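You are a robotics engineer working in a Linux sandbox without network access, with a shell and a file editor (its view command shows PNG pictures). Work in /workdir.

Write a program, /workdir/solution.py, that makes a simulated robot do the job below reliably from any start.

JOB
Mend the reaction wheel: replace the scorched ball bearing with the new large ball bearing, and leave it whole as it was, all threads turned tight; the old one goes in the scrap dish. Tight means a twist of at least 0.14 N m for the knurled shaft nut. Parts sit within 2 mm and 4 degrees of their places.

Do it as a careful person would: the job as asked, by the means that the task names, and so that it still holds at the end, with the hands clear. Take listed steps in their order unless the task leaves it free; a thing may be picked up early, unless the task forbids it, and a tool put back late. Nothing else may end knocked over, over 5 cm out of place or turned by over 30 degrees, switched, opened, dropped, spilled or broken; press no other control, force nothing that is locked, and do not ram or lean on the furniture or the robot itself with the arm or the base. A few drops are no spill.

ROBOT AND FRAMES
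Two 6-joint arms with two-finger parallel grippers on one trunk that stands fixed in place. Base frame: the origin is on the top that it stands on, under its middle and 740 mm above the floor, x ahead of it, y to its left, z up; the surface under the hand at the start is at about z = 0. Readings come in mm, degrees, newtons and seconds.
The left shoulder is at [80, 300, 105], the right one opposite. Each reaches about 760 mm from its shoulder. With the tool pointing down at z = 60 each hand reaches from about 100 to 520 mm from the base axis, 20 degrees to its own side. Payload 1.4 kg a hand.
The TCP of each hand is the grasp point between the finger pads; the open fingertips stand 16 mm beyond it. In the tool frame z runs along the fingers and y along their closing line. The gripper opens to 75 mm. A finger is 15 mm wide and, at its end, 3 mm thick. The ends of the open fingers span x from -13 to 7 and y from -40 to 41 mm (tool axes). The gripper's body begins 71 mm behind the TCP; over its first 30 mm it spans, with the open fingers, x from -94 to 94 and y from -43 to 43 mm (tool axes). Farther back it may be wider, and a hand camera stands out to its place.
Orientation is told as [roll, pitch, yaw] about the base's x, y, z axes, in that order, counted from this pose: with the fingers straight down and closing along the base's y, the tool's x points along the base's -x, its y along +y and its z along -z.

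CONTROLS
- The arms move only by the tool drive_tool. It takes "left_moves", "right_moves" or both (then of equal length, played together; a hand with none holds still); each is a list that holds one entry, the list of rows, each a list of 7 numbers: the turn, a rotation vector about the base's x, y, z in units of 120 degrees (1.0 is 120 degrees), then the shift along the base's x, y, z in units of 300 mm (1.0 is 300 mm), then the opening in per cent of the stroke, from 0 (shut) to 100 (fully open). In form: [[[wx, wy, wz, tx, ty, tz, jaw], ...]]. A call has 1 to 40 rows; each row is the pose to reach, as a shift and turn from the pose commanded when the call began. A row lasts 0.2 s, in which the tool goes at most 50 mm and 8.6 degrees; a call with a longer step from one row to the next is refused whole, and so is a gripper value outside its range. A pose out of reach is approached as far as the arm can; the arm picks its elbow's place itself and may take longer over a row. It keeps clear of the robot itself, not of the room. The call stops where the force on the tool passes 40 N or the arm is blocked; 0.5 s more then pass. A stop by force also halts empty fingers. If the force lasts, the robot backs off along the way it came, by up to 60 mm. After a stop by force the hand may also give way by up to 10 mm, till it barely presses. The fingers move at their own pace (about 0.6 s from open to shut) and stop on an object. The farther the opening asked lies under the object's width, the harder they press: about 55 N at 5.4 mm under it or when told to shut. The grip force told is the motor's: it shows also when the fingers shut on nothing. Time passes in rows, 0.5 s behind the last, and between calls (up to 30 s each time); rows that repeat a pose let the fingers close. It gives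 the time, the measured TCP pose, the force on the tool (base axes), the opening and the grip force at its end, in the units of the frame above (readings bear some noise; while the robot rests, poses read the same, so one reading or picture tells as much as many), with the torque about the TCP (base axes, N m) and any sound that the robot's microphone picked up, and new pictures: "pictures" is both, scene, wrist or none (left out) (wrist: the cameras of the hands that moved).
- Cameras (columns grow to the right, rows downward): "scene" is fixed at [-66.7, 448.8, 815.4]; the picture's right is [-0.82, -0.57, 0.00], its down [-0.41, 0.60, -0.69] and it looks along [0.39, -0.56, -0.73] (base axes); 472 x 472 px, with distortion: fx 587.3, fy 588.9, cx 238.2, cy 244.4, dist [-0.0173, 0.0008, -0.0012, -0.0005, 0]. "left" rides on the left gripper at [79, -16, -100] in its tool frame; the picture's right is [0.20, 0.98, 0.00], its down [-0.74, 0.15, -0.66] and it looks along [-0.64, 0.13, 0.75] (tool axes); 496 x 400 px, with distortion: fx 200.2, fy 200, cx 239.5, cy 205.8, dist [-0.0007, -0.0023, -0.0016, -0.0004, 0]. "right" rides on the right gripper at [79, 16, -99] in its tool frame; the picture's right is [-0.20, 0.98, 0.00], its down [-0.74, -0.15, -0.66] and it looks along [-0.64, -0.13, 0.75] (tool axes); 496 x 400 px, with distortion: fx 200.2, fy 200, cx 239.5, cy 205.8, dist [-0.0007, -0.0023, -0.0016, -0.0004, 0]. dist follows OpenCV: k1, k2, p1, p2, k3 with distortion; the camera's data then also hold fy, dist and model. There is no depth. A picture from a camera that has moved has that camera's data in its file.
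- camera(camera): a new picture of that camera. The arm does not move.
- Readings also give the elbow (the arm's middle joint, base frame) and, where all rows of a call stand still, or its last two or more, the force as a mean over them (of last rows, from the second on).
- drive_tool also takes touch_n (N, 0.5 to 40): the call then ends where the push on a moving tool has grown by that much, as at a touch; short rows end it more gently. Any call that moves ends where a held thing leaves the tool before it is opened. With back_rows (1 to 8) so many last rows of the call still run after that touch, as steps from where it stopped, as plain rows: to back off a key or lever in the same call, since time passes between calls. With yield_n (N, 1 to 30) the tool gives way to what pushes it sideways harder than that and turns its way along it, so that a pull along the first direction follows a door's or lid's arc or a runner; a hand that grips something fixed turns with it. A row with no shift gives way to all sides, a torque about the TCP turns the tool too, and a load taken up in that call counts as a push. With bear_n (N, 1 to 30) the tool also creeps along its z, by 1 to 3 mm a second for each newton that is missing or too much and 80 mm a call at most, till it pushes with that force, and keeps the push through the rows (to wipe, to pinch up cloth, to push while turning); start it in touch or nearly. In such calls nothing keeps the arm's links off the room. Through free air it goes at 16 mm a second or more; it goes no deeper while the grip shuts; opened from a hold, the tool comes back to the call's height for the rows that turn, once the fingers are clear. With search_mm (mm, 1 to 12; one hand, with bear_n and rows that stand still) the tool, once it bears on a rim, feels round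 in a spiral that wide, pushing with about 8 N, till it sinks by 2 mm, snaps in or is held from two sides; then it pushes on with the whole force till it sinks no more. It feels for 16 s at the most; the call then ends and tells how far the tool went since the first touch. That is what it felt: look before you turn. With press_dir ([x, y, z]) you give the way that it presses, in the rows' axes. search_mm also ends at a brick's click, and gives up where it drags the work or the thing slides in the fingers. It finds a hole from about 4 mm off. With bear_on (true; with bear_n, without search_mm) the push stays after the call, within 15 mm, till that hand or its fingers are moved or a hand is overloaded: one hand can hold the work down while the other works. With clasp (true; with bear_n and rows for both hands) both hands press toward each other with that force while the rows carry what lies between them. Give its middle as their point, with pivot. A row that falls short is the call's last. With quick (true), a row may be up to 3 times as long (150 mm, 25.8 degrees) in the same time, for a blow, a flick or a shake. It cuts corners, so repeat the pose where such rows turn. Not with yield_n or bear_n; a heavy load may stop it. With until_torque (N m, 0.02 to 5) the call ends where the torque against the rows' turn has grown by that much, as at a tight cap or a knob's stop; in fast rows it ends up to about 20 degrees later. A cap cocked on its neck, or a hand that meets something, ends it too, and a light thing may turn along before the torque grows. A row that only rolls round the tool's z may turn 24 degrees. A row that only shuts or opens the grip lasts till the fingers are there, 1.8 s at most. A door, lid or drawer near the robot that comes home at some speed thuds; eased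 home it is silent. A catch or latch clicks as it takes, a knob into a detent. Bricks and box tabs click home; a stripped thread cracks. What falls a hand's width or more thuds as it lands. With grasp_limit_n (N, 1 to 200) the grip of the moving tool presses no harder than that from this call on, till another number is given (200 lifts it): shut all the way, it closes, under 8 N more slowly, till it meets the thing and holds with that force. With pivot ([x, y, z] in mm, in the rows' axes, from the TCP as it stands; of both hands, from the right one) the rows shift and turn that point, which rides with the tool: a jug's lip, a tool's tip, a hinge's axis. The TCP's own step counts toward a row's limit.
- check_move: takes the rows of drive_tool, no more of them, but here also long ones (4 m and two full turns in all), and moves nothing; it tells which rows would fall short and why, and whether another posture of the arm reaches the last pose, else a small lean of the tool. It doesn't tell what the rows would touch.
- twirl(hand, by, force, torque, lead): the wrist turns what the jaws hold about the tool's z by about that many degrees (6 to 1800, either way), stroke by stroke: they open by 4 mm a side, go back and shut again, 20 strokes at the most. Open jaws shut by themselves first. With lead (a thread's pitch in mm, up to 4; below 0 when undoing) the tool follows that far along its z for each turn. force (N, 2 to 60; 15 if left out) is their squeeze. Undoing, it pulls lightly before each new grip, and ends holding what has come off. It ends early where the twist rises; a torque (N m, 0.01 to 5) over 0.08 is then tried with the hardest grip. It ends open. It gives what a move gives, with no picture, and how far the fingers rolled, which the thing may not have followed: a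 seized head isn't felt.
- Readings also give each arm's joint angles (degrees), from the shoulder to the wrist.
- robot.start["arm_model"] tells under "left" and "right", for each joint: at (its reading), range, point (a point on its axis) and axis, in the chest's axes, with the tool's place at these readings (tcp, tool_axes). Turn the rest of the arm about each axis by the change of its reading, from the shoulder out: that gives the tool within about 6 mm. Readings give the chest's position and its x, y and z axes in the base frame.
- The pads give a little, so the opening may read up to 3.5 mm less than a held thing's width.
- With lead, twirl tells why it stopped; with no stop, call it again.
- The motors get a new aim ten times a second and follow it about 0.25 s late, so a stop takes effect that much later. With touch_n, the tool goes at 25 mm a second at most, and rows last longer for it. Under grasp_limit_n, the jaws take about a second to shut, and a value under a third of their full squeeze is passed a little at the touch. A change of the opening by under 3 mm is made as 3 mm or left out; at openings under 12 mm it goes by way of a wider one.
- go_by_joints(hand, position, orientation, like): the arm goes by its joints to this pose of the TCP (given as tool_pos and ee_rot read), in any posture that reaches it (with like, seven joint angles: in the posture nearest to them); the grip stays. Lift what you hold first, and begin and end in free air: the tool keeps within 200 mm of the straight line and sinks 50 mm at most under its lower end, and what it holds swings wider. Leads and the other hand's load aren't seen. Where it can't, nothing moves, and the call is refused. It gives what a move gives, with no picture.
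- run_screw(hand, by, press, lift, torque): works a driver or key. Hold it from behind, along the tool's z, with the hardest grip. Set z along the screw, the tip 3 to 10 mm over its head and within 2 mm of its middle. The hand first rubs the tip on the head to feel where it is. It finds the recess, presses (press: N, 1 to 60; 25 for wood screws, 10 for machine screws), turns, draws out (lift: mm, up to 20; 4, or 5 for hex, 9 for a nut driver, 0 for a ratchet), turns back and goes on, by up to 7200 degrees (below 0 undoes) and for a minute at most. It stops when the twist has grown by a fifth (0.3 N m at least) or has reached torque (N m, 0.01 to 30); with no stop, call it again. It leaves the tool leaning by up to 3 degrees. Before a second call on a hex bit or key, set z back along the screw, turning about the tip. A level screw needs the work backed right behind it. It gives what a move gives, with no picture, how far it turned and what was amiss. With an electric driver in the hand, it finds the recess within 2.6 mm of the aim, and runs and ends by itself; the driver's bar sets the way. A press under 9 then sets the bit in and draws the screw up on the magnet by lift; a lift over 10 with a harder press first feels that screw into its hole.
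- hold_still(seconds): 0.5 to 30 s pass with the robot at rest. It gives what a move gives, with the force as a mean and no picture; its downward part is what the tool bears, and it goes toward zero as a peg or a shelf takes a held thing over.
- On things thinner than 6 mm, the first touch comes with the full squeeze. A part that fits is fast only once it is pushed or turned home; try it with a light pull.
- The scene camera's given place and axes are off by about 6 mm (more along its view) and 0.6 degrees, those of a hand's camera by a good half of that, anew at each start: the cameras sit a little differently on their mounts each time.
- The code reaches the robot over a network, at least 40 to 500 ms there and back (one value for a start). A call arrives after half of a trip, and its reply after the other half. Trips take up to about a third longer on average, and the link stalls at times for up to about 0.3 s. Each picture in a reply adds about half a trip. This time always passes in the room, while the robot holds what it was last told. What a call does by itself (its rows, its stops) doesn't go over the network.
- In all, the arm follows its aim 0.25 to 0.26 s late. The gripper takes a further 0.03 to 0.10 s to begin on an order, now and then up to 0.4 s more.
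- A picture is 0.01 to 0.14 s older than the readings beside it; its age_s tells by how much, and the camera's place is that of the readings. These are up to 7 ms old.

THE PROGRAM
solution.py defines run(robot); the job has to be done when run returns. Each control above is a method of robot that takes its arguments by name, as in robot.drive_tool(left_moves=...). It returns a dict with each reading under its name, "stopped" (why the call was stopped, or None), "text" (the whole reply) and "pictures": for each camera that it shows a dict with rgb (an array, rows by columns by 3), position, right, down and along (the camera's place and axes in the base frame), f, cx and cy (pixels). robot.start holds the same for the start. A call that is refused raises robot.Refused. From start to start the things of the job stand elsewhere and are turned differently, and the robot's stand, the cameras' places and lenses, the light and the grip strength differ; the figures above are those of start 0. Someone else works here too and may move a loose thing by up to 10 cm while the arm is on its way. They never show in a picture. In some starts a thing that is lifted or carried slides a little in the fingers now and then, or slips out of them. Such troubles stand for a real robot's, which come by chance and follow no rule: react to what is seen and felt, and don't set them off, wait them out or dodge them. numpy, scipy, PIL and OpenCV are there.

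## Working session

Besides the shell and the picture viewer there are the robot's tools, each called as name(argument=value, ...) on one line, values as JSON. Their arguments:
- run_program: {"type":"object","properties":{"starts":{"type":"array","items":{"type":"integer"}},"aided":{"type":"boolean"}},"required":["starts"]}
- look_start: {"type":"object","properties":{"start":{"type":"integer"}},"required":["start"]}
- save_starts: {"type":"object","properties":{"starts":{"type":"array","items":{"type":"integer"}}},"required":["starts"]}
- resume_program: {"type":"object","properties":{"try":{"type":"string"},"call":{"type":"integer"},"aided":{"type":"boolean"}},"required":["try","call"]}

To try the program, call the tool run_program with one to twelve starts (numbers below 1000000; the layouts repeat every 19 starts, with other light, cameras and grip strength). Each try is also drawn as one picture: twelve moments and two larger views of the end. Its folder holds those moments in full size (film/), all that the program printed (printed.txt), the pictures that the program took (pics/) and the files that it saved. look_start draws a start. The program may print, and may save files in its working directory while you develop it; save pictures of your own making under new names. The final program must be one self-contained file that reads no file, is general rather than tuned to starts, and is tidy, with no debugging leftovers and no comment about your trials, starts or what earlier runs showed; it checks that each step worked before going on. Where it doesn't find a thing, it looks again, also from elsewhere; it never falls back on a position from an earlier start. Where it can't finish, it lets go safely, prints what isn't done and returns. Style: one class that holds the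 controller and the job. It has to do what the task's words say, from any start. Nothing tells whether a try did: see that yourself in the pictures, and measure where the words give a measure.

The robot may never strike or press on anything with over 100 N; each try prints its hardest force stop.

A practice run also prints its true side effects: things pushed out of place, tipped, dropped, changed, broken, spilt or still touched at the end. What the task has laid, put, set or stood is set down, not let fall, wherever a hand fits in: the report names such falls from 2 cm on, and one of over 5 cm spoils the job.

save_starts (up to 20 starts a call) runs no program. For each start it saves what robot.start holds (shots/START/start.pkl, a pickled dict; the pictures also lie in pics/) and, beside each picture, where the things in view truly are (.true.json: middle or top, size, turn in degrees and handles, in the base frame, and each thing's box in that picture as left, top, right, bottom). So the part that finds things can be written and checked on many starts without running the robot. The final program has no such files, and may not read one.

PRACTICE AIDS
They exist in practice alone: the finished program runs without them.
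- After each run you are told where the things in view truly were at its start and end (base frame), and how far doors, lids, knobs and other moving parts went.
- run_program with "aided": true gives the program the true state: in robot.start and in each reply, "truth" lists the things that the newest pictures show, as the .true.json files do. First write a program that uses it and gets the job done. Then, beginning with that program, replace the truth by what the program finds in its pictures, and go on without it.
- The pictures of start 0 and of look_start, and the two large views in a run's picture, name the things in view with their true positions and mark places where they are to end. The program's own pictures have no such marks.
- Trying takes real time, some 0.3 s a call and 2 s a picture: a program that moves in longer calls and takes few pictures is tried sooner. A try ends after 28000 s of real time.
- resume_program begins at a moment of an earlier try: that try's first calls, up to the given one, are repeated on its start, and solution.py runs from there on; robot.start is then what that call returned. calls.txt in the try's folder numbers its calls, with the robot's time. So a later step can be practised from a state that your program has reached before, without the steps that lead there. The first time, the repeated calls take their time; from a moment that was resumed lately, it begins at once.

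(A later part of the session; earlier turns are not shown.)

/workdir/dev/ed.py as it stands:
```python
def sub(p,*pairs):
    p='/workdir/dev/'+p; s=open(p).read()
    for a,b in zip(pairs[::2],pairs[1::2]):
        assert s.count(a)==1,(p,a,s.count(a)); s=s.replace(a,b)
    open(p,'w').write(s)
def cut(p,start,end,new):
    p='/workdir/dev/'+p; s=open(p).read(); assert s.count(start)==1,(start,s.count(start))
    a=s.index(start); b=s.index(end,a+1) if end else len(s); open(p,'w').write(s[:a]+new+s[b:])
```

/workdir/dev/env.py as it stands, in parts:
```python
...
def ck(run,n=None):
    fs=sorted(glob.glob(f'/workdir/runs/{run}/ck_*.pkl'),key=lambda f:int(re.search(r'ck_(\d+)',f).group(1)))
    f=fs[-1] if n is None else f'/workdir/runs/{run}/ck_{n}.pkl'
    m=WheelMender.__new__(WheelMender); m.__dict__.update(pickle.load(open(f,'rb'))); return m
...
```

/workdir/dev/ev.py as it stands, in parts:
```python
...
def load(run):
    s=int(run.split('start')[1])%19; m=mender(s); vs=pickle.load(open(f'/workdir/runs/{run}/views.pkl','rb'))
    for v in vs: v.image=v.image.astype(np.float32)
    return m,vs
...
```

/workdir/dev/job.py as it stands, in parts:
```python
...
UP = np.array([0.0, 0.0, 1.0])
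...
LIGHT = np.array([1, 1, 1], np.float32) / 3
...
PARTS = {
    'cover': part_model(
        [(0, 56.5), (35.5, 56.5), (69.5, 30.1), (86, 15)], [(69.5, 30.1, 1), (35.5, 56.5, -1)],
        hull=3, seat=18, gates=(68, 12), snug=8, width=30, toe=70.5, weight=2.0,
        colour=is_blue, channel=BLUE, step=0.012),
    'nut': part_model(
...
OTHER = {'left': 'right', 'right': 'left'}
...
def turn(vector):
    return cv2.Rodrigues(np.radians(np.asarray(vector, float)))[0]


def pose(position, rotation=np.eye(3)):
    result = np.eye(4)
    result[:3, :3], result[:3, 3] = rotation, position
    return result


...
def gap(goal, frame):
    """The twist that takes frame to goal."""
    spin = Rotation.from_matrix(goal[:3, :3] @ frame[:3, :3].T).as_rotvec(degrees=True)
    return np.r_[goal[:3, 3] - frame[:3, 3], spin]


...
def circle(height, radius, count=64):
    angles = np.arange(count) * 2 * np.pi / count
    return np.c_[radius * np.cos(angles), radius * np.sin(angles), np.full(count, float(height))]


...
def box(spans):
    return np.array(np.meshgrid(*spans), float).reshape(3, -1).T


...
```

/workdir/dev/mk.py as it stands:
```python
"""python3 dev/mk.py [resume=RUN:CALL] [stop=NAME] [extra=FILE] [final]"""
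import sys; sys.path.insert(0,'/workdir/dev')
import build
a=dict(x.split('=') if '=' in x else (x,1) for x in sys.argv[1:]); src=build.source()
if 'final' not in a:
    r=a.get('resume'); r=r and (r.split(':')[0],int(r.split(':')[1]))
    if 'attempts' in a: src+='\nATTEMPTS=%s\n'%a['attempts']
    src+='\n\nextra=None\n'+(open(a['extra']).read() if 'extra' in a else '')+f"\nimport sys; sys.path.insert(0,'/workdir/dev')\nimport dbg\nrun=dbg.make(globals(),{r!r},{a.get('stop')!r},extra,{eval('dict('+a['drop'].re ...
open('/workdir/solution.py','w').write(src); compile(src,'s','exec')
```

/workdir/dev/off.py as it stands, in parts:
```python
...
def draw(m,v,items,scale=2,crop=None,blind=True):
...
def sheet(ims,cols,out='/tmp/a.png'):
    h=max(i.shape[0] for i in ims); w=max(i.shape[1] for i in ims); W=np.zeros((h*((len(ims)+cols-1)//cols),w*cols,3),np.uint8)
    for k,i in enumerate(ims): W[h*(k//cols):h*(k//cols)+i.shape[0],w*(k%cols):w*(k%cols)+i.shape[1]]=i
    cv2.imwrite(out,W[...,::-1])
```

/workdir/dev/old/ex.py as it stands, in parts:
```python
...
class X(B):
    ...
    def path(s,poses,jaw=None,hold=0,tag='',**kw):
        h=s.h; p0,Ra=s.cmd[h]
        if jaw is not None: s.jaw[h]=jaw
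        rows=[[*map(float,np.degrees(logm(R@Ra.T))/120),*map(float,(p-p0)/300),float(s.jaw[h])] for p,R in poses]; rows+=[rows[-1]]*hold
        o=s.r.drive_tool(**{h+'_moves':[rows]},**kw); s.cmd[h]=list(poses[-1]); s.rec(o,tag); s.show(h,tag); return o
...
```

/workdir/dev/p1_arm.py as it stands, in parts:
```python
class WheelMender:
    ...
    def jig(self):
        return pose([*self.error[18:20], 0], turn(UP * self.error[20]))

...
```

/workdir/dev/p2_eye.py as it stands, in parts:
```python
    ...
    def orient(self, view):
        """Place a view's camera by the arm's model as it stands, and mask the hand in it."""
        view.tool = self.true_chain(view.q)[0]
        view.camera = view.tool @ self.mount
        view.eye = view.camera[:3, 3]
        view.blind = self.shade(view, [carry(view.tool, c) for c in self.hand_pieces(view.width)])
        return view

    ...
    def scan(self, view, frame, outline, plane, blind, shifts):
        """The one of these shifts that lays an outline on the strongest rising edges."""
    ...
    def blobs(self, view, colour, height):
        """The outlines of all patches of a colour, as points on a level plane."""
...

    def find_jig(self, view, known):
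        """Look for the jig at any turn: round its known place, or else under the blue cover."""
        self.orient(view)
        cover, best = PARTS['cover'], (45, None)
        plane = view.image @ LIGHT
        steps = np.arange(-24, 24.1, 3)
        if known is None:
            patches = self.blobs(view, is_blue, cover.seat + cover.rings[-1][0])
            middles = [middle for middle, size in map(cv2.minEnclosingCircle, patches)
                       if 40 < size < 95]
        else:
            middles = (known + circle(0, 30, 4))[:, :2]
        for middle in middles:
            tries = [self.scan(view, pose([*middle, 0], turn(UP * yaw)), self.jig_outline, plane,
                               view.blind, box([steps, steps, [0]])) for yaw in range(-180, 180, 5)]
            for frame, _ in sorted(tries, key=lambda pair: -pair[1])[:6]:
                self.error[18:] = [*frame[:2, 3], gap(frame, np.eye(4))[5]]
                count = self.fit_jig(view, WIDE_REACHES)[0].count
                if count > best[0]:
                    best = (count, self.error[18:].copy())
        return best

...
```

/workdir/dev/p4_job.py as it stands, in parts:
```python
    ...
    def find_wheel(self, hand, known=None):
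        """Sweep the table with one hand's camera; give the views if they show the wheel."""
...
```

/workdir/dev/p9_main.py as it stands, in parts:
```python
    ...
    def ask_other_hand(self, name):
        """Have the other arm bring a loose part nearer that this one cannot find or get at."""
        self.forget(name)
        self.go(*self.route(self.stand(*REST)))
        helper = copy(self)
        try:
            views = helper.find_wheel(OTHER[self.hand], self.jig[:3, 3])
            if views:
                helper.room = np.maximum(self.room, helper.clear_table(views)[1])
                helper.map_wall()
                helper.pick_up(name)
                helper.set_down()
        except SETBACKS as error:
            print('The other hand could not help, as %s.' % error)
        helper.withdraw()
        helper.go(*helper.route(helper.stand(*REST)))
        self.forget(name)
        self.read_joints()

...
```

```bash
cd /workdir; sed -n 21,82p runs/059_start1/log.txt | cut -c1-200
```

```text
== surveyed: checkpoint 6 t=14 bias [-0.00 -0.12 -0.06 0.05 0.10 0.15] lag [0.42 0.59 0.63 0.30 0.37 0.57] err [0.2 0.4 0.2 3.0 1.4 3.1] jig [160.2 79.7 0.1] {'dish': '[50 -292]', 'new bearing': '[-62
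   TRUTH large bal [-62 -123] z0 tilt0 | wheel cov [0 0] z18 tilt0 | scrap dis [50 -290] z0 tilt0
 7 t27 go [52.3 389.0 185.0] miss [0.6 -0.6 -0.2 -0.1 -0.1 -0.3] F [-0.4 -1.3 -0.7] Tz -0.02 w 75.0 
 8 t28 go [211.7 468.8 185.0] miss [0.5 -0.2 0.2 0.1 -0.2 0.1] F [-1.1 -0.6 -1.3] Tz -0.07 w 75.0 
 9 t30 go [240.8 -396.1 200.0] miss [0.6 -0.1 -0.2 0.2 0.2 0.6] F [-1.1 -0.1 -1.3] Tz 0.01 w 75.0 {'jaw': 75}
 10 t32 go [264.8 -299.9 200.0] miss [-0.3 -0.2 1.0 -0.2 -0.3 0.2] F [-1.4 0.3 -1.6] Tz -0.01 w 75.0 {'jaw': 75}
 11 t34 go [237.3 -197.4 200.0] miss [0.2 0.7 0.8 0.3 -0.2 -0.4] F [-0.2 -0.9 -0.9] Tz 0.00 w 75.0 {'jaw': 75}
 12 t36 go [177.4 -132.0 200.0] miss [0.4 -0.7 -0.2 -0.2 0.1 0.4] F [0.4 -1.3 -1.1] Tz -0.05 w 75.0 {'jaw': 75}
 13 t38 go [95.4 -98.0 200.0] miss [-0.1 -2.7 -1.4 -0.5 -0.0 0.2] F [0.6 0.5 -0.4] Tz -0.03 w 75.0 {'jaw': 75}
     reg True [-1.99 4.12 3.93 2.44 0.39 0.84]
     reg False 
     reg False 
     reg True [16.40 -2.02 10.53 1.69 -3.02 -0.59]
     reg True [0.72 -3.05 -0.60 0.13 0.48 -0.30]
 15 t53 go [57.4 155.0 59.5] miss [0.6 2.9 0.9 0.5 -0.1 0.0] F [-0.1 0.5 0.9] Tz -0.05 w 75.0 
     reg False 
 17 t60 go [60.4 147.7 80.5] miss [0.1 0.7 -5.1 -0.0 -0.1 0.0] F [0.4 -0.8 7.3] Tz -0.05 w 74.8 
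     reg False 
 19 t67 go [49.9 112.2 57.6] miss [3.2 5.7 2.0 1.0 -1.0 0.0] F [-1.0 -1.1 3.8] Tz -0.08 w 74.8 
     reg False 
## inspect new bearing 13-19 at [-68 -149] est [-82 -139 26] tilt 2 true [-62 -123 5] tilt 0
## hold new bearing yaw 75 lean 20
 43 t74 go [72.8 142.9 72.8] miss [0.1 -2.4 2.1 -0.3 0.1 -0.4] F [-0.1 0.7 0.8] Tz 0.00 w 52.0 
     reg True [0.68 0.95 -0.41 0.36 0.47 0.28]
     fit new bearing 60 1.00 at [78.82 143.73 22.55] tilt [0.3 -2.4] moved [-0.3 -1.9 1.2 0.0 -0.0] sd [0.41 0.20 0.39 0.26 0.26]
     fit new bearing 53 0.88 at [79.31 143.86 21.99] tilt [0.3 -0.5] moved [21.7 -10.6 22.0 0.5 0.3] sd [0.44 0.22 0.43 0.27 0.26]
 44 t76 go [74.6 145.3 41.5] miss [-0.6 0.1 -1.0 -0.2 0.3 0.0] F [-0.9 -0.5 4.6] Tz 0.01 w 51.8 
     reg False 
     fit new bearing 60 1.00 at [78.68 142.62 22.18] tilt [0.2 -2.4] moved [0.2 1.1 -0.4 -0.1 -0.1] sd [0.43 0.24 0.30 0.24 0.24]
 45 t76 go [74.5 144.2 40.6] miss [-0.5 0.7 -2.1 0.3 0.1 0.2] F [0.4 -0.5 6.1] Tz 0.03 w 51.6 
     reg False 
     fit new bearing 60 1.00 at [78.78 142.27 22.00] tilt [0.2 -2.3] moved [-0.1 0.4 -0.2 -0.0 0.0] sd [0.43 0.24 0.30 0.24 0.24]
 46 t78 go [74.6 143.8 40.4] miss [-0.6 1.1 -2.2 0.3 0.1 0.2] F [0.9 -2.2 6.3] Tz -0.07 w 51.6 
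     reg False 
     fit new bearing 59 0.98 at [78.95 142.28 21.78] tilt [0.2 -2.3] moved [-0.2 0.0 -0.2 0.0 -0.0] sd [0.42 0.23 0.30 0.24 0.24]
 47 t78 go [74.8 143.8 40.2] miss [-0.3 1.0 -2.5 0.2 0.2 0.2] F [0.7 -0.9 8.6] Tz -0.09 w 51.6 
     reg False 
     fit new bearing 59 0.98 at [79.45 142.10 21.84] tilt [0.2 -2.3] moved [-0.5 0.2 0.1 0.0 0.0] sd [0.43 0.24 0.30 0.24 0.24]
 48 t79 go [75.3 143.6 40.3] miss [-0.8 1.4 -2.2 0.3 0.1 0.1] F [1.4 -1.8 9.5] Tz -0.09 w 51.6 
     reg False 
     fit new bearing 60 1.00 at [79.50 142.32 21.73] tilt [0.2 -2.4] moved [-0.1 -0.2 -0.1 0.0 -0.1] sd [0.44 0.24 0.31 0.24 0.24]
 49 jaw 0 -> 30.6 56.2 moved [1.5 8.2 -0.4 1.8 -0.3 0.3]
 50 t82 go [73.3 136.7 60.1] miss [0.1 -1.5 3.0 -0.2 -0.1 -0.3] F [1.5 1.8 -0.6] Tz -0.04 w 30.6 
     reg False 
     fit new bearing 56 1.00 at [79.35 132.55 36.96] tilt [0.6 -2.2] moved [0.6 8.2 0.3 -0.4 0.3] sd [0.61 0.32 0.40 0.39 0.40]
     fit new bearing 11 0.30 at [76.45 143.08 44.15] tilt [-25.1 2.4] moved [-0.3 -1.0 -0.2 2.6 -3.6] sd [1.52 0.90 0.99 0.87 0.68]
 51 t85 go [99.0 219.0 36.2] miss [1.1 -0.8 -5.7 -0.0 0.1 0.6] F [0.4 -2.4 15.6] Tz -0.05 w 30.6 
     reg False 
   !! 52 stopped in row 6 (right hand): the arm was blocked (hand on something outside); the commanded pose is now the measured one ['stops so far: 1', 'stopped in row 6 (right hand): the arm was bloc
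   !! 53 None ['stops so far: 1']
The other hand could not help, as a move was cut short: stopped in row 6 (right hand): the arm was blocked (hand on something outside); the commanded pose is now the measured one.
   !! 54 None ['stops so far: 1']
 54 t90 go [100.3 221.1 103.2] miss [-0.2 -2.6 7.8 -0.3 0.0 0.0] F [1.3 1.2 -0.6] Tz 0.03 w 30.6 
   !! 55 None ['stops so far: 1']
 55 t92 go [99.0 219.0 36.2] miss [1.5 2.3 -4.1 0.5 -0.4 0.0] F [-1.1 -4.6 21.9] Tz -0.14 w 30.6 
     reg False 
   !! 56 stopped in row 6 (right hand): the force on the tool passed its limit at 44 N (the readings are from after the stop); the commanded pose is now the measured one ['stops so far: 2, the hardest
   !! 57 None ['stops so far: 2, the hardest at 44 N']
## shove failed [  57. -103.    0.] a move was cut short: stopped in row 6 (right hand): the force on the tool passed its limit at 44 N (the readings are from after the stop); the commanded pose is no
   !! 58 None ['stops so far: 2, the hardest at 44 N']
 58 jaw 75 -> 75.0 0.0 moved [-8.7 -9.7 -3.8 -1.9 3.3 2.4]
   !! 59 None ['stops so far: 2, the hardest at 44 N']
```

```bash
cd /workdir; grep -h "^== take the cover off" runs/0[3-5]*/log.txt 2>/dev/null | sed 's/.*jig \[\([^]]*\)\].*/\1/' | awk '{printf "%d %d %.0f\n", $1/20, $2/20, $3}' | sort | uniq -c | sort -k4 -n | awk '{print $4}' | sort -n | uniq -c
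python3 - <<'E'
import sys; sys.path.insert(0,'/workdir/dev')
from ed import *
cut('p2_eye.py','    def find_jig(self, view, known):','            for frame, _ in sorted(tries, key=lambda pair: -pair[1])[:6]:','''    def find_jig(self, view, known):
        """Look for the jig near its known x, y and yaw, or else at any turn under the cover."""
        self.orient(view)
        cover, best = PARTS['cover'], (45, None)
        plane = view.image @ LIGHT
        steps = np.arange(-24, 24.1, 3)
        if known is None:
            patches = self.blobs(view, is_blue, cover.seat + cover.rings[-1][0])
            middles = [middle for middle, size in map(cv2.minEnclosingCircle, patches)
                       if 40 < size < 95]
            yaws = range(-180, 180, 5)
        else:
            middles, yaws = (known + circle(0, 30, 4))[:, :2], known[2] + np.arange(-8, 9, 4)
        for middle in middles:
            tries = [self.scan(view, pose([*middle, 0], turn(UP * yaw)), self.jig_outline, plane,
                               view.blind, box([steps, steps, [0]])) for yaw in yaws]
''')
sub('p9_main.py','helper.find_wheel(OTHER[self.hand], self.jig[:3, 3])','helper.find_wheel(OTHER[self.hand], self.error[18:])')
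E
python3 dev/mk.py extra=dev/x_shove.py; sed -n 417,442p dev/p2_eye.py
```

```text
      2 -0
      7 0
     11 1
      2 2
    def find_jig(self, view, known):
        """Look for the jig near its known x, y and yaw, or else at any turn under the cover."""
        self.orient(view)
        cover, best = PARTS['cover'], (45, None)
        plane = view.image @ LIGHT
        steps = np.arange(-24, 24.1, 3)
        if known is None:
            patches = self.blobs(view, is_blue, cover.seat + cover.rings[-1][0])
            middles = [middle for middle, size in map(cv2.minEnclosingCircle, patches)
                       if 40 < size < 95]
            yaws = range(-180, 180, 5)
        else:
            middles, yaws = (known + circle(0, 30, 4))[:, :2], known[2] + np.arange(-8, 9, 4)
        for middle in middles:
            tries = [self.scan(view, pose([*middle, 0], turn(UP * yaw)), self.jig_outline, plane,
                               view.blind, box([steps, steps, [0]])) for yaw in yaws]
            for frame, _ in sorted(tries, key=lambda pair: -pair[1])[:6]:
                self.error[18:] = [*frame[:2, 3], gap(frame, np.eye(4))[5]]
                count = self.fit_jig(view, WIDE_REACHES)[0].count
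                if count > best[0]:
                    best = (count, self.error[18:].copy())
        return best

    def clear_table(self, views):
        """A grid of table points, and how far each is from all that isn't plain, bare table."""
        grid = box([np.arange(0, 700, 5), np.arange(-750, 750, 5), [0]])
```

```bash
cd /workdir; cat dev/off.py dev/env.py dev/build.py; ls runs/*/views.pkl | wc -l; du -sh runs; df -h /workdir | tail -1; nproc
```

```text
import sys,pickle,types,copy; sys.path.insert(0,'/workdir/dev')
import build; open('/workdir/dev/job.py','w').write(build.source())
from job import *
np.set_printoptions(precision=2,suppress=True,linewidth=200)
def mender(s=0):
    st=pickle.load(open(f'/workdir/shots/{s}/start.pkl','rb'))
    return WheelMender(types.SimpleNamespace(start=st,Refused=ValueError))
def feed(m,o):
    m.now.update(o); m.now['pictures']=dict(o['pictures']); m.read_joints(); return m.snap()
def draw(m,v,items,scale=2,crop=None,blind=True):
    im=(np.clip(v.image*.6,0,1)**(1/2.2)*255).astype(np.uint8)
    if blind: im[(v.blind>0)&(cv2.erode(v.blind,np.ones((3,3)))==0)]=(0,200,200)
    im=cv2.resize(im,None,fx=scale,fy=scale,interpolation=cv2.INTER_CUBIC)
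    for T,o in items:
        P,u,n=m.trace(v,T,o if callable(o) else (lambda e:m.part_outline(o,e)))
        for a,b in zip(u,n):
            a=(a+.5)*scale-.5; cv2.line(im,tuple(a.round().astype(int).tolist()),tuple((a+4*b).round().astype(int).tolist()),(0,255,0),1); cv2.circle(im,tuple(a.round().astype(int).tolist()),1,(255,0,0),-1)
    if crop is not None:
        c,h=crop; c=((m.project(v,c)+.5)*scale).astype(int); im=np.pad(im,((h,h),(h,h),(0,0)))[max(c[1],0):max(c[1],0)+2*h,max(c[0],0):max(c[0],0)+2*h]
    return im[::-1,::-1]
def sheet(ims,cols,out='/tmp/a.png'):
    h=max(i.shape[0] for i in ims); w=max(i.shape[1] for i in ims); W=np.zeros((h*((len(ims)+cols-1)//cols),w*cols,3),np.uint8)
    for k,i in enumerate(ims): W[h*(k//cols):h*(k//cols)+i.shape[0],w*(k%cols):w*(k%cols)+i.shape[1]]=i
    cv2.imwrite(out,W[...,::-1])
import sys,glob,re; sys.path.insert(0,'/workdir/dev')
from off import *
def ck(run,n=None):
    fs=sorted(glob.glob(f'/workdir/runs/{run}/ck_*.pkl'),key=lambda f:int(re.search(r'ck_(\d+)',f).group(1)))
    f=fs[-1] if n is None else f'/workdir/runs/{run}/ck_{n}.pkl'
    m=WheelMender.__new__(WheelMender); m.__dict__.update(pickle.load(open(f,'rb'))); return m
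if __name__=='__main__':
    m=ck('031_start29')
    for yaw in (0,45,90):
        for lean in (-35,-20,0,12,25,35,45,55):
            ok=[d for d in range(60,760,10) if m.joints_for(m.hand_for(m.around(-40,d,0),m.grip_of('new bearing',lean),yaw)) is not None]
            ok2=[d for d in range(60,760,10) if m.joints_for(m.hand_for(m.around(-40,d,45),m.grip_of('new bearing',lean),yaw)) is not None]
            print('yaw',yaw,'lean',lean,ok[:1],ok[-1:],'raised',ok2[:1],ok2[-1:])
    for run,rel in (('031_start29',(154,-151)),('031_start27',(-149,-307)),('031_start37',(-144,16))):
        m=ck(run); p=m.jig[:3,3]+[*rel,10]; ob=m.obstacles(); pts=m.hand_points(75)
        print(run,'dist',np.linalg.norm(p[:2]-m.column).round())
        for yaw in (-60,0,60):
            for h in (35,95):
                for lean in (38,12,-15):
                    g=m.hand_for(p+UP*h,pose(UP*16,leaning(lean)),yaw); c=m.clearances(g,pts,ob)
                    print('  ',yaw,h,lean,'clear',c.min().round(),ob[c.argmin()].round(),'joints',m.joints_for(g) is not None)
import glob
def source(): return ''.join(open(f).read() for f in sorted(glob.glob('/workdir/dev/p[0-9]_*.py')))
if __name__=='__main__': open('/workdir/dev/job.py','w').write(source())
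156
31G	runs
/dev/vda        252G   33G   49G  41% /
2
```

run_program(starts=[1,4,5,13], aided=true)

```text
start 1: the program ran to its end; ended at 539 s after 365 calls; force stops 1, the hardest at 40 N; side effects: none; picture: runs/060_start1/film.png
truly, at the start (base frame, mm): large ball bearing middle [108.0, -43.0, 5.0], turned 98.0 degrees; wheel cover middle [170.0, 80.0, 61.0], turned -90.0 degrees; scrap dish inside top [220.0, -210.0, 4.0], turned -90.0 degrees; scrap dish middle [220.0, -210.0, 11.0], turned -90.0 degrees; leaflet middle [474.0, -15.0, 133.0], turned -78.0 degrees
truly, at the end (base frame, mm): large ball bearing middle [108.0, -43.0, 5.0], turned 98.0 degrees; wheel cover middle [170.0, 80.0, 61.0], turned -90.0 degrees; scrap dish inside top [220.0, -210.0, 4.0], turned -90.0 degrees; scrap dish middle [220.0, -210.0, 11.0], turned -90.0 degrees; metal wrist band middle [97.0, -720.0, 30.0], turned -90.0 degrees; leaflet middle [474.0, -15.0, 133.0], turned -78.0 degrees; wrist band tester test button middle [247.0, -835.0, 83.0], slid to -0.0 (shut 0.0, open 5.0); metal wrist band middle [97.0, -862.0, 30.0], turned -60.0 degrees
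truly, parts that move: wrist band tester test button slides from 0 (shut) to 5 (open) mm: -0 at the start, -0 to -0 on the way, -0 at the end
The other hand could not help, as a move was cut short: stopped in row 8 (right hand): the arm was blocked (hand on something outside); the commanded pose is now the measured one.
The other hand could not help, as a move was cut short: stopped in row 8 (right hand): the arm was blocked (hand on something outside); the commanded pose is now the measured one.
The other hand could not help, as a move was cut short: stopped in row 8 (right hand): the arm was blocked (hand on something outside); the commanded pose is now the measured one.
The other hand could not help, as a move was cut short: stopped in row 8 (right hand): the arm was blocked (hand on something outside); the commanded pose is now the measured one.
The other hand could not help, as a move was cut short: stopped in row 28 (right hand): the force on the tool passed its limit at 40 N (the readings are from after the stop); the commanded pose is now
The other hand could not help, as the new bearing is out of reach.
The other hand could not help, as the new bearing is no longer under the hand.
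The other hand could not help, as a move was cut short: stopped in row 7 (right hand): the arm was blocked (hand on something outside); the commanded pose is now the measured one.
   TRUTH large bal [-62 -123] z0 tilt0 | wheel cov [0 0] z18 tilt0 | scrap dis [50 -290] z0 tilt0

start 4: the program ran to its end; ended at 249 s after 270 calls; force stops 0; side effects: none; picture: runs/060_start4/film.png
truly, at the start (base frame, mm): large ball bearing middle [53.0, 124.0, 5.0], turned -17.0 degrees; wheel cover middle [270.0, 180.0, 61.0], turned -90.0 degrees; scrap dish inside top [320.0, -110.0, 4.0], turned -90.0 degrees; leaflet middle [539.0, 178.0, 133.0], turned -94.0 degrees; scrap dish middle [320.0, -110.0, 11.0], turned -90.0 degrees; metal wrist band middle [197.0, -620.0, 30.0], turned -90.0 degrees; wrist band tester test button middle [347.0, -735.0, 83.0], slid to -0.0 (shut 0.0, open 5.0)
truly, at the end (base frame, mm): large ball bearing middle [-21.0, 86.0, 5.0], turned -50.0 degrees; wheel cover middle [270.0, 180.0, 61.0], turned -90.0 degrees; scrap dish inside top [320.0, -110.0, 4.0], turned -90.0 degrees; scrap dish middle [320.0, -110.0, 11.0], turned -90.0 degrees; leaflet middle [539.0, 178.0, 133.0], turned -94.0 degrees
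truly, parts that move: wrist band tester test button slides from 0 (shut) to 5 (open) mm: -0 at the start, -0 to -0 on the way, -0 at the end
## FETCHED from [101.  49.   0.] calls 23-33 15 s
## withdraw failed a move was cut short: left hand out of reach, approached as far as the arm can
Trying again, as a move was cut short: left hand out of reach, approached as far as the arm can.
== recover: checkpoint 64 t=107 bias
Trying again, as a move was cut short: left hand out of reach, approached as far as the arm can.
== recover: checkpoint 67 t=112 bias
Trying again, as a move was cut short: left hand out of reach, approached as far as the arm can.
== recover: checkpoint 70 t=116 bias
The other hand could not help, as the new bearing is out of reach.
Trying again, as a move was cut short: right hand out of reach, approached as far as the arm can.
== recover: checkpoint 238 t=194 bia
The other hand could not help, as a move was cut short: right hand out of reach, approached as far as the arm can.
Trying again, as a move was cut short: right hand out of reach, approached as far as the arm can.
== recover: checkpoint 248 t=207 bia
The other hand could not help, as a move was cut short: right hand out of reach, approached as far as the arm can.
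Trying again, as a move was cut short: right hand out of reach, approached as far as the arm can.
== recover: checkpoint 259 t=228 bia
The other hand could not help, as a move was cut short: right hand out of reach, approached as far as the arm can.
## FAILED from [-20.  86.   0.] a move was cut short: right hand out of reach, approached as far as the arm can 58 270
   TRUTH large bal [-291 -94] z0 tilt0 | wheel cov [0 0] z18 tilt0 | scrap dis [50 -290] z0 tilt0

start 5: the program ran to its end; ended at 564 s after 235 calls; force stops 0; side effects: none; picture: runs/060_start5/film.png
truly, at the start (base frame, mm): large ball bearing middle [99.0, -89.0, 5.0], turned 141.0 degrees; wheel cover middle [270.0, 80.0, 61.0], turned -90.0 degrees; scrap dish inside top [320.0, -210.0, 4.0], turned -90.0 degrees; scrap dish middle [320.0, -210.0, 11.0], turned -90.0 degrees; leaflet middle [539.0, 74.0, 133.0], turned -80.0 degrees
truly, at the end (base frame, mm): large ball bearing middle [108.0, -88.0, 5.0], turned -42.0 degrees; wheel cover middle [270.0, 80.0, 61.0], turned -90.0 degrees; scrap dish inside top [320.0, -210.0, 4.0], turned -90.0 degrees; scrap dish middle [320.0, -210.0, 11.0], turned -90.0 degrees; metal wrist band middle [197.0, -720.0, 30.0], turned -90.0 degrees; wrist band tester test button middle [347.0, -835.0, 83.0], slid to -0.0 (shut 0.0, open 5.0); metal wrist band middle [197.0, -862.0, 30.0], turned -60.0 degrees
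truly, parts that move: wrist band tester test button slides from 0 (shut) to 5 (open) mm: -0 at the start, -0 to -0 on the way, -0 at the end
The other hand could not help, as a move was cut short: right hand out of reach, approached as far as the arm can.
## shove failed [  30. -121.    0.] a move was cut short: right hand out of reach, approached as far as the arm can
Trying again, as a move was cut short: left hand out of reach, approached as far as the arm can.
== recover: checkpoint 81 t=203 bias
## FETCHED from [  43. -118.    0.] calls 72-127 131 s
## FETCHED from [ 59. -75.   0.] calls 166-175 16 s
## shove failed [ 69. -32.   0.] a place is out of reach
## FETCHED from [ 30. -97.   0.] calls 222-230 16 s
   TRUTH large bal [-162 -168] z0 tilt0 | wheel cov [0 0] z18 tilt0 | scrap dis [50 -290] z0 tilt0

start 13: the program ran to its end; ended at 308 s after 151 calls; force stops 0; side effects: none; picture: runs/060_start13/film.png
truly, at the start (base frame, mm): large ball bearing middle [89.0, -87.0, 5.0], turned -97.0 degrees; wheel cover middle [270.0, 80.0, 61.0], turned -90.0 degrees; scrap dish inside top [320.0, -210.0, 4.0], turned -90.0 degrees; scrap dish middle [320.0, -210.0, 11.0], turned -90.0 degrees; leaflet middle [476.0, 170.0, 133.0], turned -92.0 degrees
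truly, at the end (base frame, mm): large ball bearing middle [95.0, -88.0, 5.0], turned 178.0 degrees; wheel cover middle [270.0, 80.0, 61.0], turned -90.0 degrees; scrap dish inside top [320.0, -210.0, 4.0], turned -90.0 degrees; scrap dish middle [320.0, -210.0, 11.0], turned -90.0 degrees; metal wrist band middle [197.0, -720.0, 30.0], turned -90.0 degrees; wrist band tester test button middle [347.0, -835.0, 83.0], slid to -0.0 (shut 0.0, open 5.0); metal wrist band middle [197.0, -862.0, 30.0], turned -60.0 degrees
truly, parts that move: wrist band tester test button slides from 0 (shut) to 5 (open) mm: -0 at the start, -0 to -0 on the way, -0 at the end
## FETCHED from [134.  -6.   0.] calls 21-32 18 s
## FETCHED from [  12. -119.    0.] calls 93-101 16 s
## FETCHED from [  5. -97.   0.] calls 138-146 16 s
   TRUTH large bal [-175 -168] z0 tilt0 | wheel cov [0 0] z18 tilt0 | scrap dis [50 -290] z0 tilt0
```

```bash
cd /workdir; sed -n 21,75p runs/060_start1/log.txt | cut -c1-200
cat > /tmp/a.py <<'E'
import sys; sys.path.insert(0,'/workdir/dev')
from env import *
V=pickle.load(open('/workdir/runs/060_start1/views.pkl','rb'))
m=ck('060_start1',6); m.now['pictures']={}
ims=[]
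for v in V[:10]:
    v.image=v.image.astype(np.float32)
    print(v.n, v.jig[:3,3], gap(v.jig,np.eye(4))[5], v.eye)
    ims.append(draw(m,v,[(v.jig,m.jig_outline)],scale=1))
sheet(ims,5)
E
python3 /tmp/a.py
```

```text
     fit new bearing 27 0.45 at [-62.46 -121.63 1.27] tilt [-0.0 0.1] moved [-0.5 1.6 1.3 -0.1 -0.0] sd [0.32 1.51 1.67 0.29 0.30]
== surveyed: checkpoint 6 t=14 bias [-0.06 -0.15 0.09 0.02 0.10 0.16] lag [0.55 0.47 0.55 0.46 0.41 0.56] err [0.2 0.4 0.2 3.0 1.3 3.2] jig [160.0 79.6 0.3] {'dish': '[50 -292]', 'new bearing': '[-63 
   TRUTH large bal [-62 -123] z0 tilt0 | wheel cov [0 0] z18 tilt0 | scrap dis [50 -290] z0 tilt0
 7 t29 go [53.4 388.9 185.0] miss [0.9 -0.7 -0.2 0.2 -0.1 -0.2] F [-0.8 -1.9 -2.2] Tz -0.01 w 75.0 
 8 t30 go [211.7 468.8 185.0] miss [0.6 -1.1 0.0 -0.1 0.0 -0.1] F [0.9 1.3 1.8] Tz 0.01 w 75.0 
 9 t32 go [240.8 -396.1 200.0] miss [0.5 0.4 -0.4 -0.1 0.1 0.5] F [-0.9 -0.6 -0.1] Tz 0.02 w 75.0 {'jaw': 75}
 10 t34 go [264.8 -299.9 200.0] miss [-0.1 0.2 0.4 0.3 -0.3 -0.2] F [-1.2 -0.2 -0.9] Tz 0.00 w 75.0 {'jaw': 75}
 11 t36 go [237.3 -197.4 200.0] miss [0.7 -1.1 0.5 -0.2 -0.2 -0.2] F [-0.6 -0.6 -0.5] Tz 0.00 w 75.0 {'jaw': 75}
 12 t38 go [177.4 -132.0 200.0] miss [-0.8 -0.2 0.7 0.1 0.3 0.3] F [0.3 -1.4 -1.5] Tz 0.01 w 75.0 {'jaw': 75}
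 13 t40 go [95.4 -98.0 200.0] miss [-0.8 -2.9 -0.4 -0.2 0.1 0.0] F [1.2 -1.9 -2.8] Tz 0.02 w 75.0 {'jaw': 75}
     reg True [47.85 -19.16 7.41 -3.82 -0.03 14.08]
     reg False 
     reg False 
     reg True [-7.41 30.98 -3.83 -3.92 1.32 -1.58]
     reg True [-4.36 -8.99 9.91 1.27 -0.84 0.28]
 15 t50 go [-96.7 -152.5 59.5] miss [-0.4 2.0 -0.8 0.1 0.3 0.1] F [-0.6 0.3 1.1] Tz -0.05 w 75.0 
     reg False 
 18 t56 go [-101.7 -146.3 100.5] miss [0.3 1.7 0.2 0.0 -0.2 0.4] F [-2.1 -2.5 0.4] Tz -0.05 w 75.0 
     reg False 
   !! 20 stopped in row 8 (right hand): the arm was blocked (hand on something outside); the commanded pose is now the measured one ['stops so far: 1', 'stopped in row 8 (right hand): the arm was bloc
The other hand could not help, as a move was cut short: stopped in row 8 (right hand): the arm was blocked (hand on something outside); the commanded pose is now the measured one.
   !! 21 None ['stops so far: 1']
 21 jaw 75 -> 75.0 0.1 moved [0.4 -0.6 0.3 -0.1 0.2 0.6]
   !! 22 None ['stops so far: 1']
 22 t62 go [-103.6 -102.8 165.0] miss [-1.2 -0.3 2.3 0.4 0.3 -0.7] F [0.1 -0.4 -2.7] Tz 0.01 w 75.0 
   !! 23 None ['stops so far: 1']
 23 t69 go [142.6 -519.0 185.0] miss [1.2 -0.3 1.9 -0.9 -0.9 -1.4] F [-0.2 1.7 -1.1] Tz 0.02 w 75.0 
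   !! 24 None ['stops so far: 1']
 24 jaw 75 -> 75.0 0.0 moved [0.0 0.0 0.0 0.0 0.0 0.0]
   !! 25 None ['stops so far: 1']
 25 t71 go [44.3 380.1 181.5] miss [0.0 0.0 0.0 0.0 0.0 0.0] F [0.2 -0.2 0.6] Tz 0.00 w 75.0 
   !! 26 None ['stops so far: 1']
 26 t76 go [17.6 52.5 200.0] miss [-0.8 -2.0 -0.2 0.8 0.3 0.4] F [0.5 1.4 -0.7] Tz 0.06 w 75.0 
   !! 27 None ['stops so far: 1']
 27 t82 go [53.4 388.9 185.0] miss [-1.1 -3.3 -1.5 0.0 0.2 -0.1] F [-0.8 -0.9 -1.6] Tz -0.01 w 75.0 
   !! 28 None ['stops so far: 1']
 28 t83 go [211.7 468.8 185.0] miss [-1.5 -1.9 -2.0 -0.6 0.7 0.1] F [-0.5 1.9 1.5] Tz -0.02 w 75.0 
   !! 29 None ['stops so far: 1']
 29 t85 go [240.8 -396.1 200.0] miss [1.2 1.1 0.3 -0.1 -0.2 -1.5] F [0.1 -0.9 -1.2] Tz 0.00 w 75.0 {'jaw': 75}
   !! 30 None ['stops so far: 1']
 30 t87 go [264.8 -299.9 200.0] miss [-0.0 0.3 1.9 0.0 -0.6 -0.6] F [-1.7 1.0 -2.2] Tz -0.06 w 75.0 {'jaw': 75}
   !! 31 None ['stops so far: 1']
 31 t89 go [237.3 -197.4 200.0] miss [0.3 -0.5 0.1 0.1 -0.1 -0.3] F [-0.2 -1.7 -1.0] Tz -0.02 w 75.0 {'jaw': 75}
   !! 32 None ['stops so far: 1']
 32 t91 go [177.4 -132.0 200.0] miss [-0.2 -0.9 0.1 0.1 0.1 -0.3] F [0.9 1.2 0.2] Tz -0.02 w 75.0 {'jaw': 75}
   !! 33 None ['stops so far: 1']
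 33 t93 go [95.4 -98.0 200.0] miss [1.2 -2.2 -0.7 -0.4 -0.2 -0.3] F [0.2 -0.1 -0.9] Tz -0.02 w 75.0 {'jaw': 75}
     reg True [47.64 -20.23 7.40 -3.61 -0.15 14.04]
     reg False 
     reg False 
     reg True [-7.39 31.76 -3.46 -4.26 1.41 -1.59]
     reg True [-4.28 -9.03 10.26 1.39 -0.93 0.43]
   !! 35 None ['stops so far: 1']
 35 t103 go [-98.0 -153.1 59.5] miss [-0.9 2.3 0.3 0.1 0.7 -1.3] F [-0.7 -1.2 0.8] Tz -0.02 w 75.0 
     reg False 
6 [161.98  78.35   0.  ] -3.039387191339765 [100.56 207.9  279.9 ]
6 [161.98  78.35   0.  ] -3.039387191339765 [155.08 330.78 280.46]
6 [161.98  78.35   0.  ] -3.039387191339765 [157.83 281.93 278.42]
6 [161.89  79.26   0.  ] -0.26156235879491013 [133.6  232.19 281.45]
6 [159.99  79.63   0.  ] 0.25320410965439016 [ 51.89 200.73 281.17]
13 [173.55 113.74   0.  ] -4.66876816328332 [  63.34 -207.3   294.24]
13 [173.55 113.74   0.  ] -4.66876816328332 [ 144.26 -330.24  293.99]
13 [173.55 113.74   0.  ] -4.66876816328332 [ 149.28 -287.46  293.69]
13 [209.78  78.31   0.  ] -13.591018104232687 [ 114.57 -228.39  294.11]
13 [243.95  68.66   0.  ] -18.80521101871999 [  80.4  -217.71  300.87]
```

View /tmp/a.png

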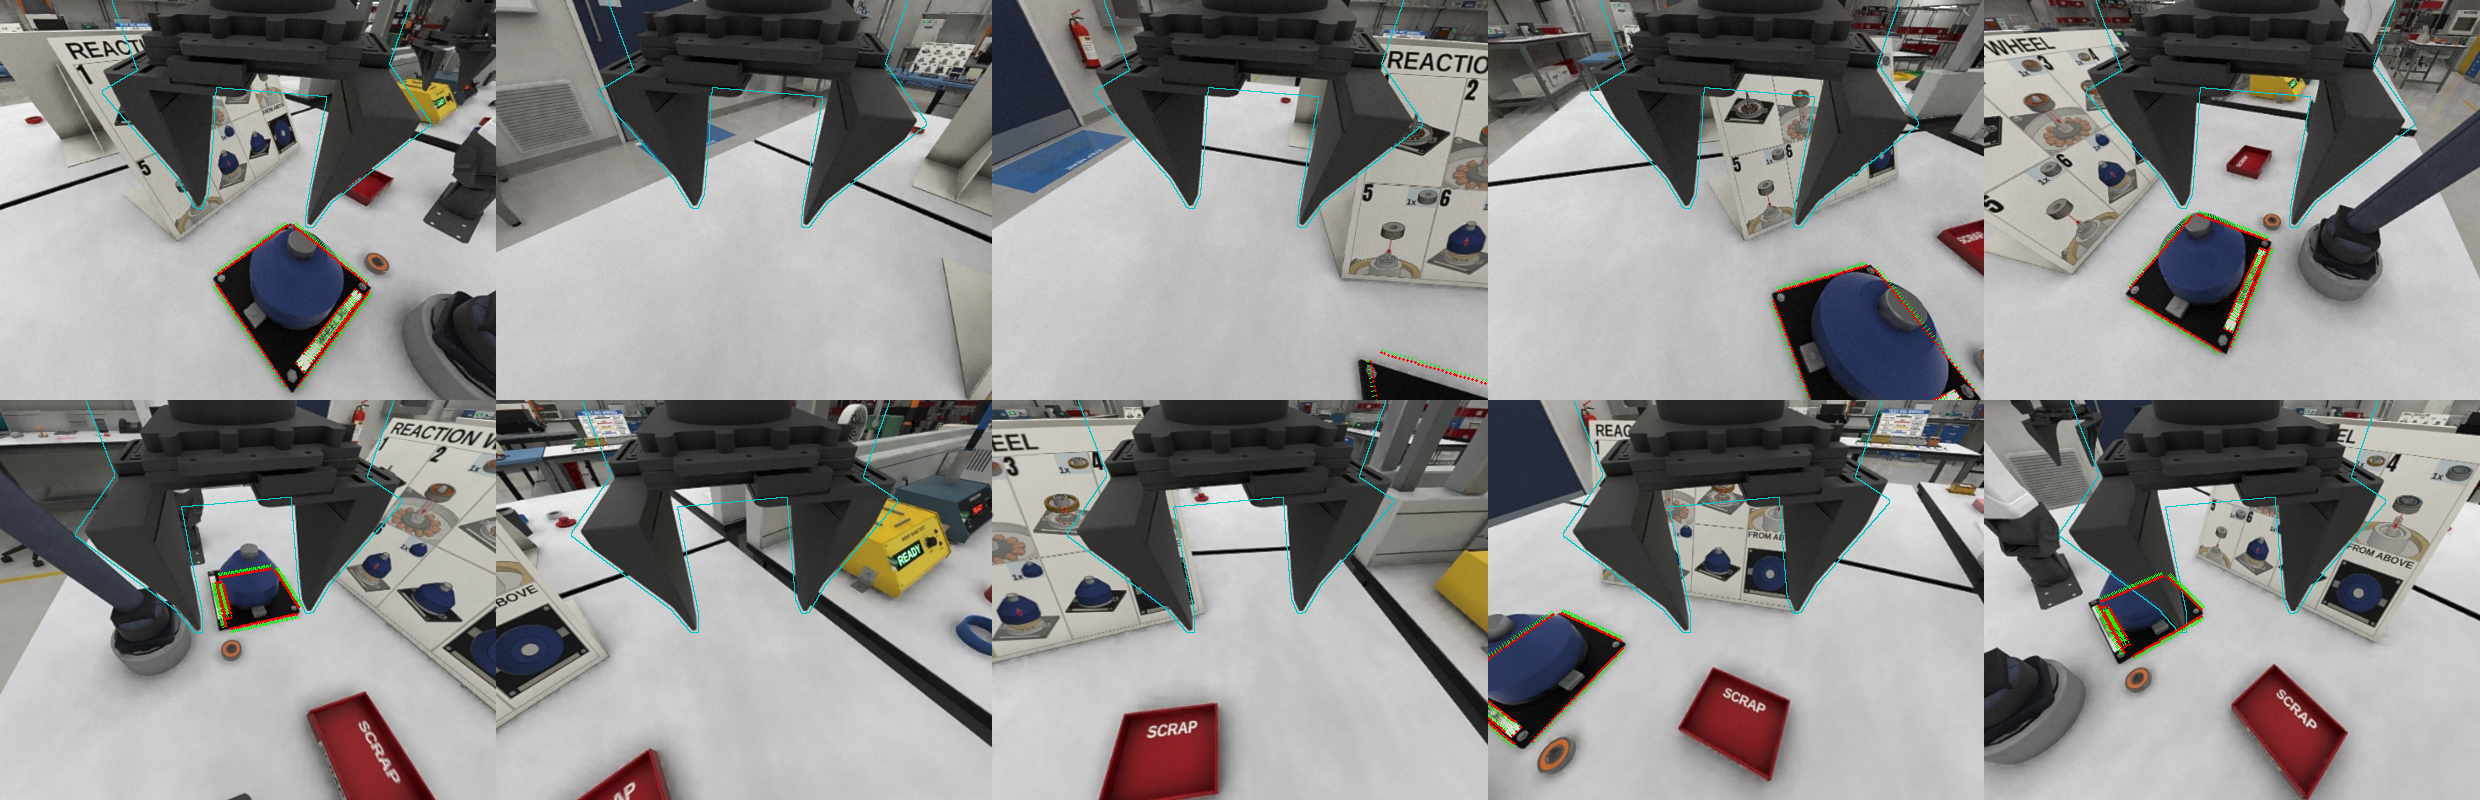

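```bash
cd /workdir; cat > /tmp/collect.py <<'E'
import sys; sys.path.insert(0,'/workdir/dev')
from env import *
import os
out=[]
for f in sorted(glob.glob('/workdir/runs/0[4-6]*/views.pkl')):
    run=f.split('/')[-2]
    if 'right hand' not in open(f.replace('views.pkl','log.txt')).read() and 'other hand' not in open(f.replace('views.pkl','solution.py')).read(): continue
    try: V=pickle.load(open(f,'rb'))
    except Exception as e: print(run,e); continue
    groups={}
    last=None
    for v in V:
        if v.mount[1,3]<0: last=v
        else: groups.setdefault(v.n,[last]).append(v)
    g=[x for x in groups.values() if len(x)>=6 and x[0] is not None]
    if g:
        print(run,len(g),[len(x)-1 for x in g],flush=True); x=g[0]
        out.append((run,x[0].jig,x[1:]))
pickle.dump(out,open('/tmp/helper_views.pkl','wb'))
E
time python3 /tmp/collect.py; cat dev/x_help.py
```

```text
040_start25 6 [5, 5, 5, 5, 5, 5]
041_start25 6 [5, 5, 5, 5, 5, 5]
042_start25 1 [5]
043_start27 2 [5, 5]
050_start116 5 [5, 5, 5, 5, 5]
050_start118 5 [5, 5, 5, 5, 5]
050_start123 2 [5, 5]
053_start135 2 [5, 5]
054_start131 6 [5, 5, 5, 5, 5, 5]
055_start146 4 [5, 5, 5, 5]
055_start153 2 [5, 5]
059_start1 8 [5, 5, 5, 5, 5, 5, 5, 5]
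059_start12 3 [5, 5, 5]
059_start13 6 [5, 5, 5, 5, 5, 5]
059_start4 1 [5]
059_start5 4 [5, 5, 5, 5]
059_start6 2 [5, 5]
060_start1 8 [5, 5, 5, 5, 5, 5, 5, 5]
060_start13 2 [5, 5]
060_start4 1 [5]
060_start5 5 [5, 5, 5, 5, 5]
def extra(m):
    m.ask_other_hand('nut')
extra.only=1
real	0m23.384s
user	0m1.599s
sys	0m5.651s
```

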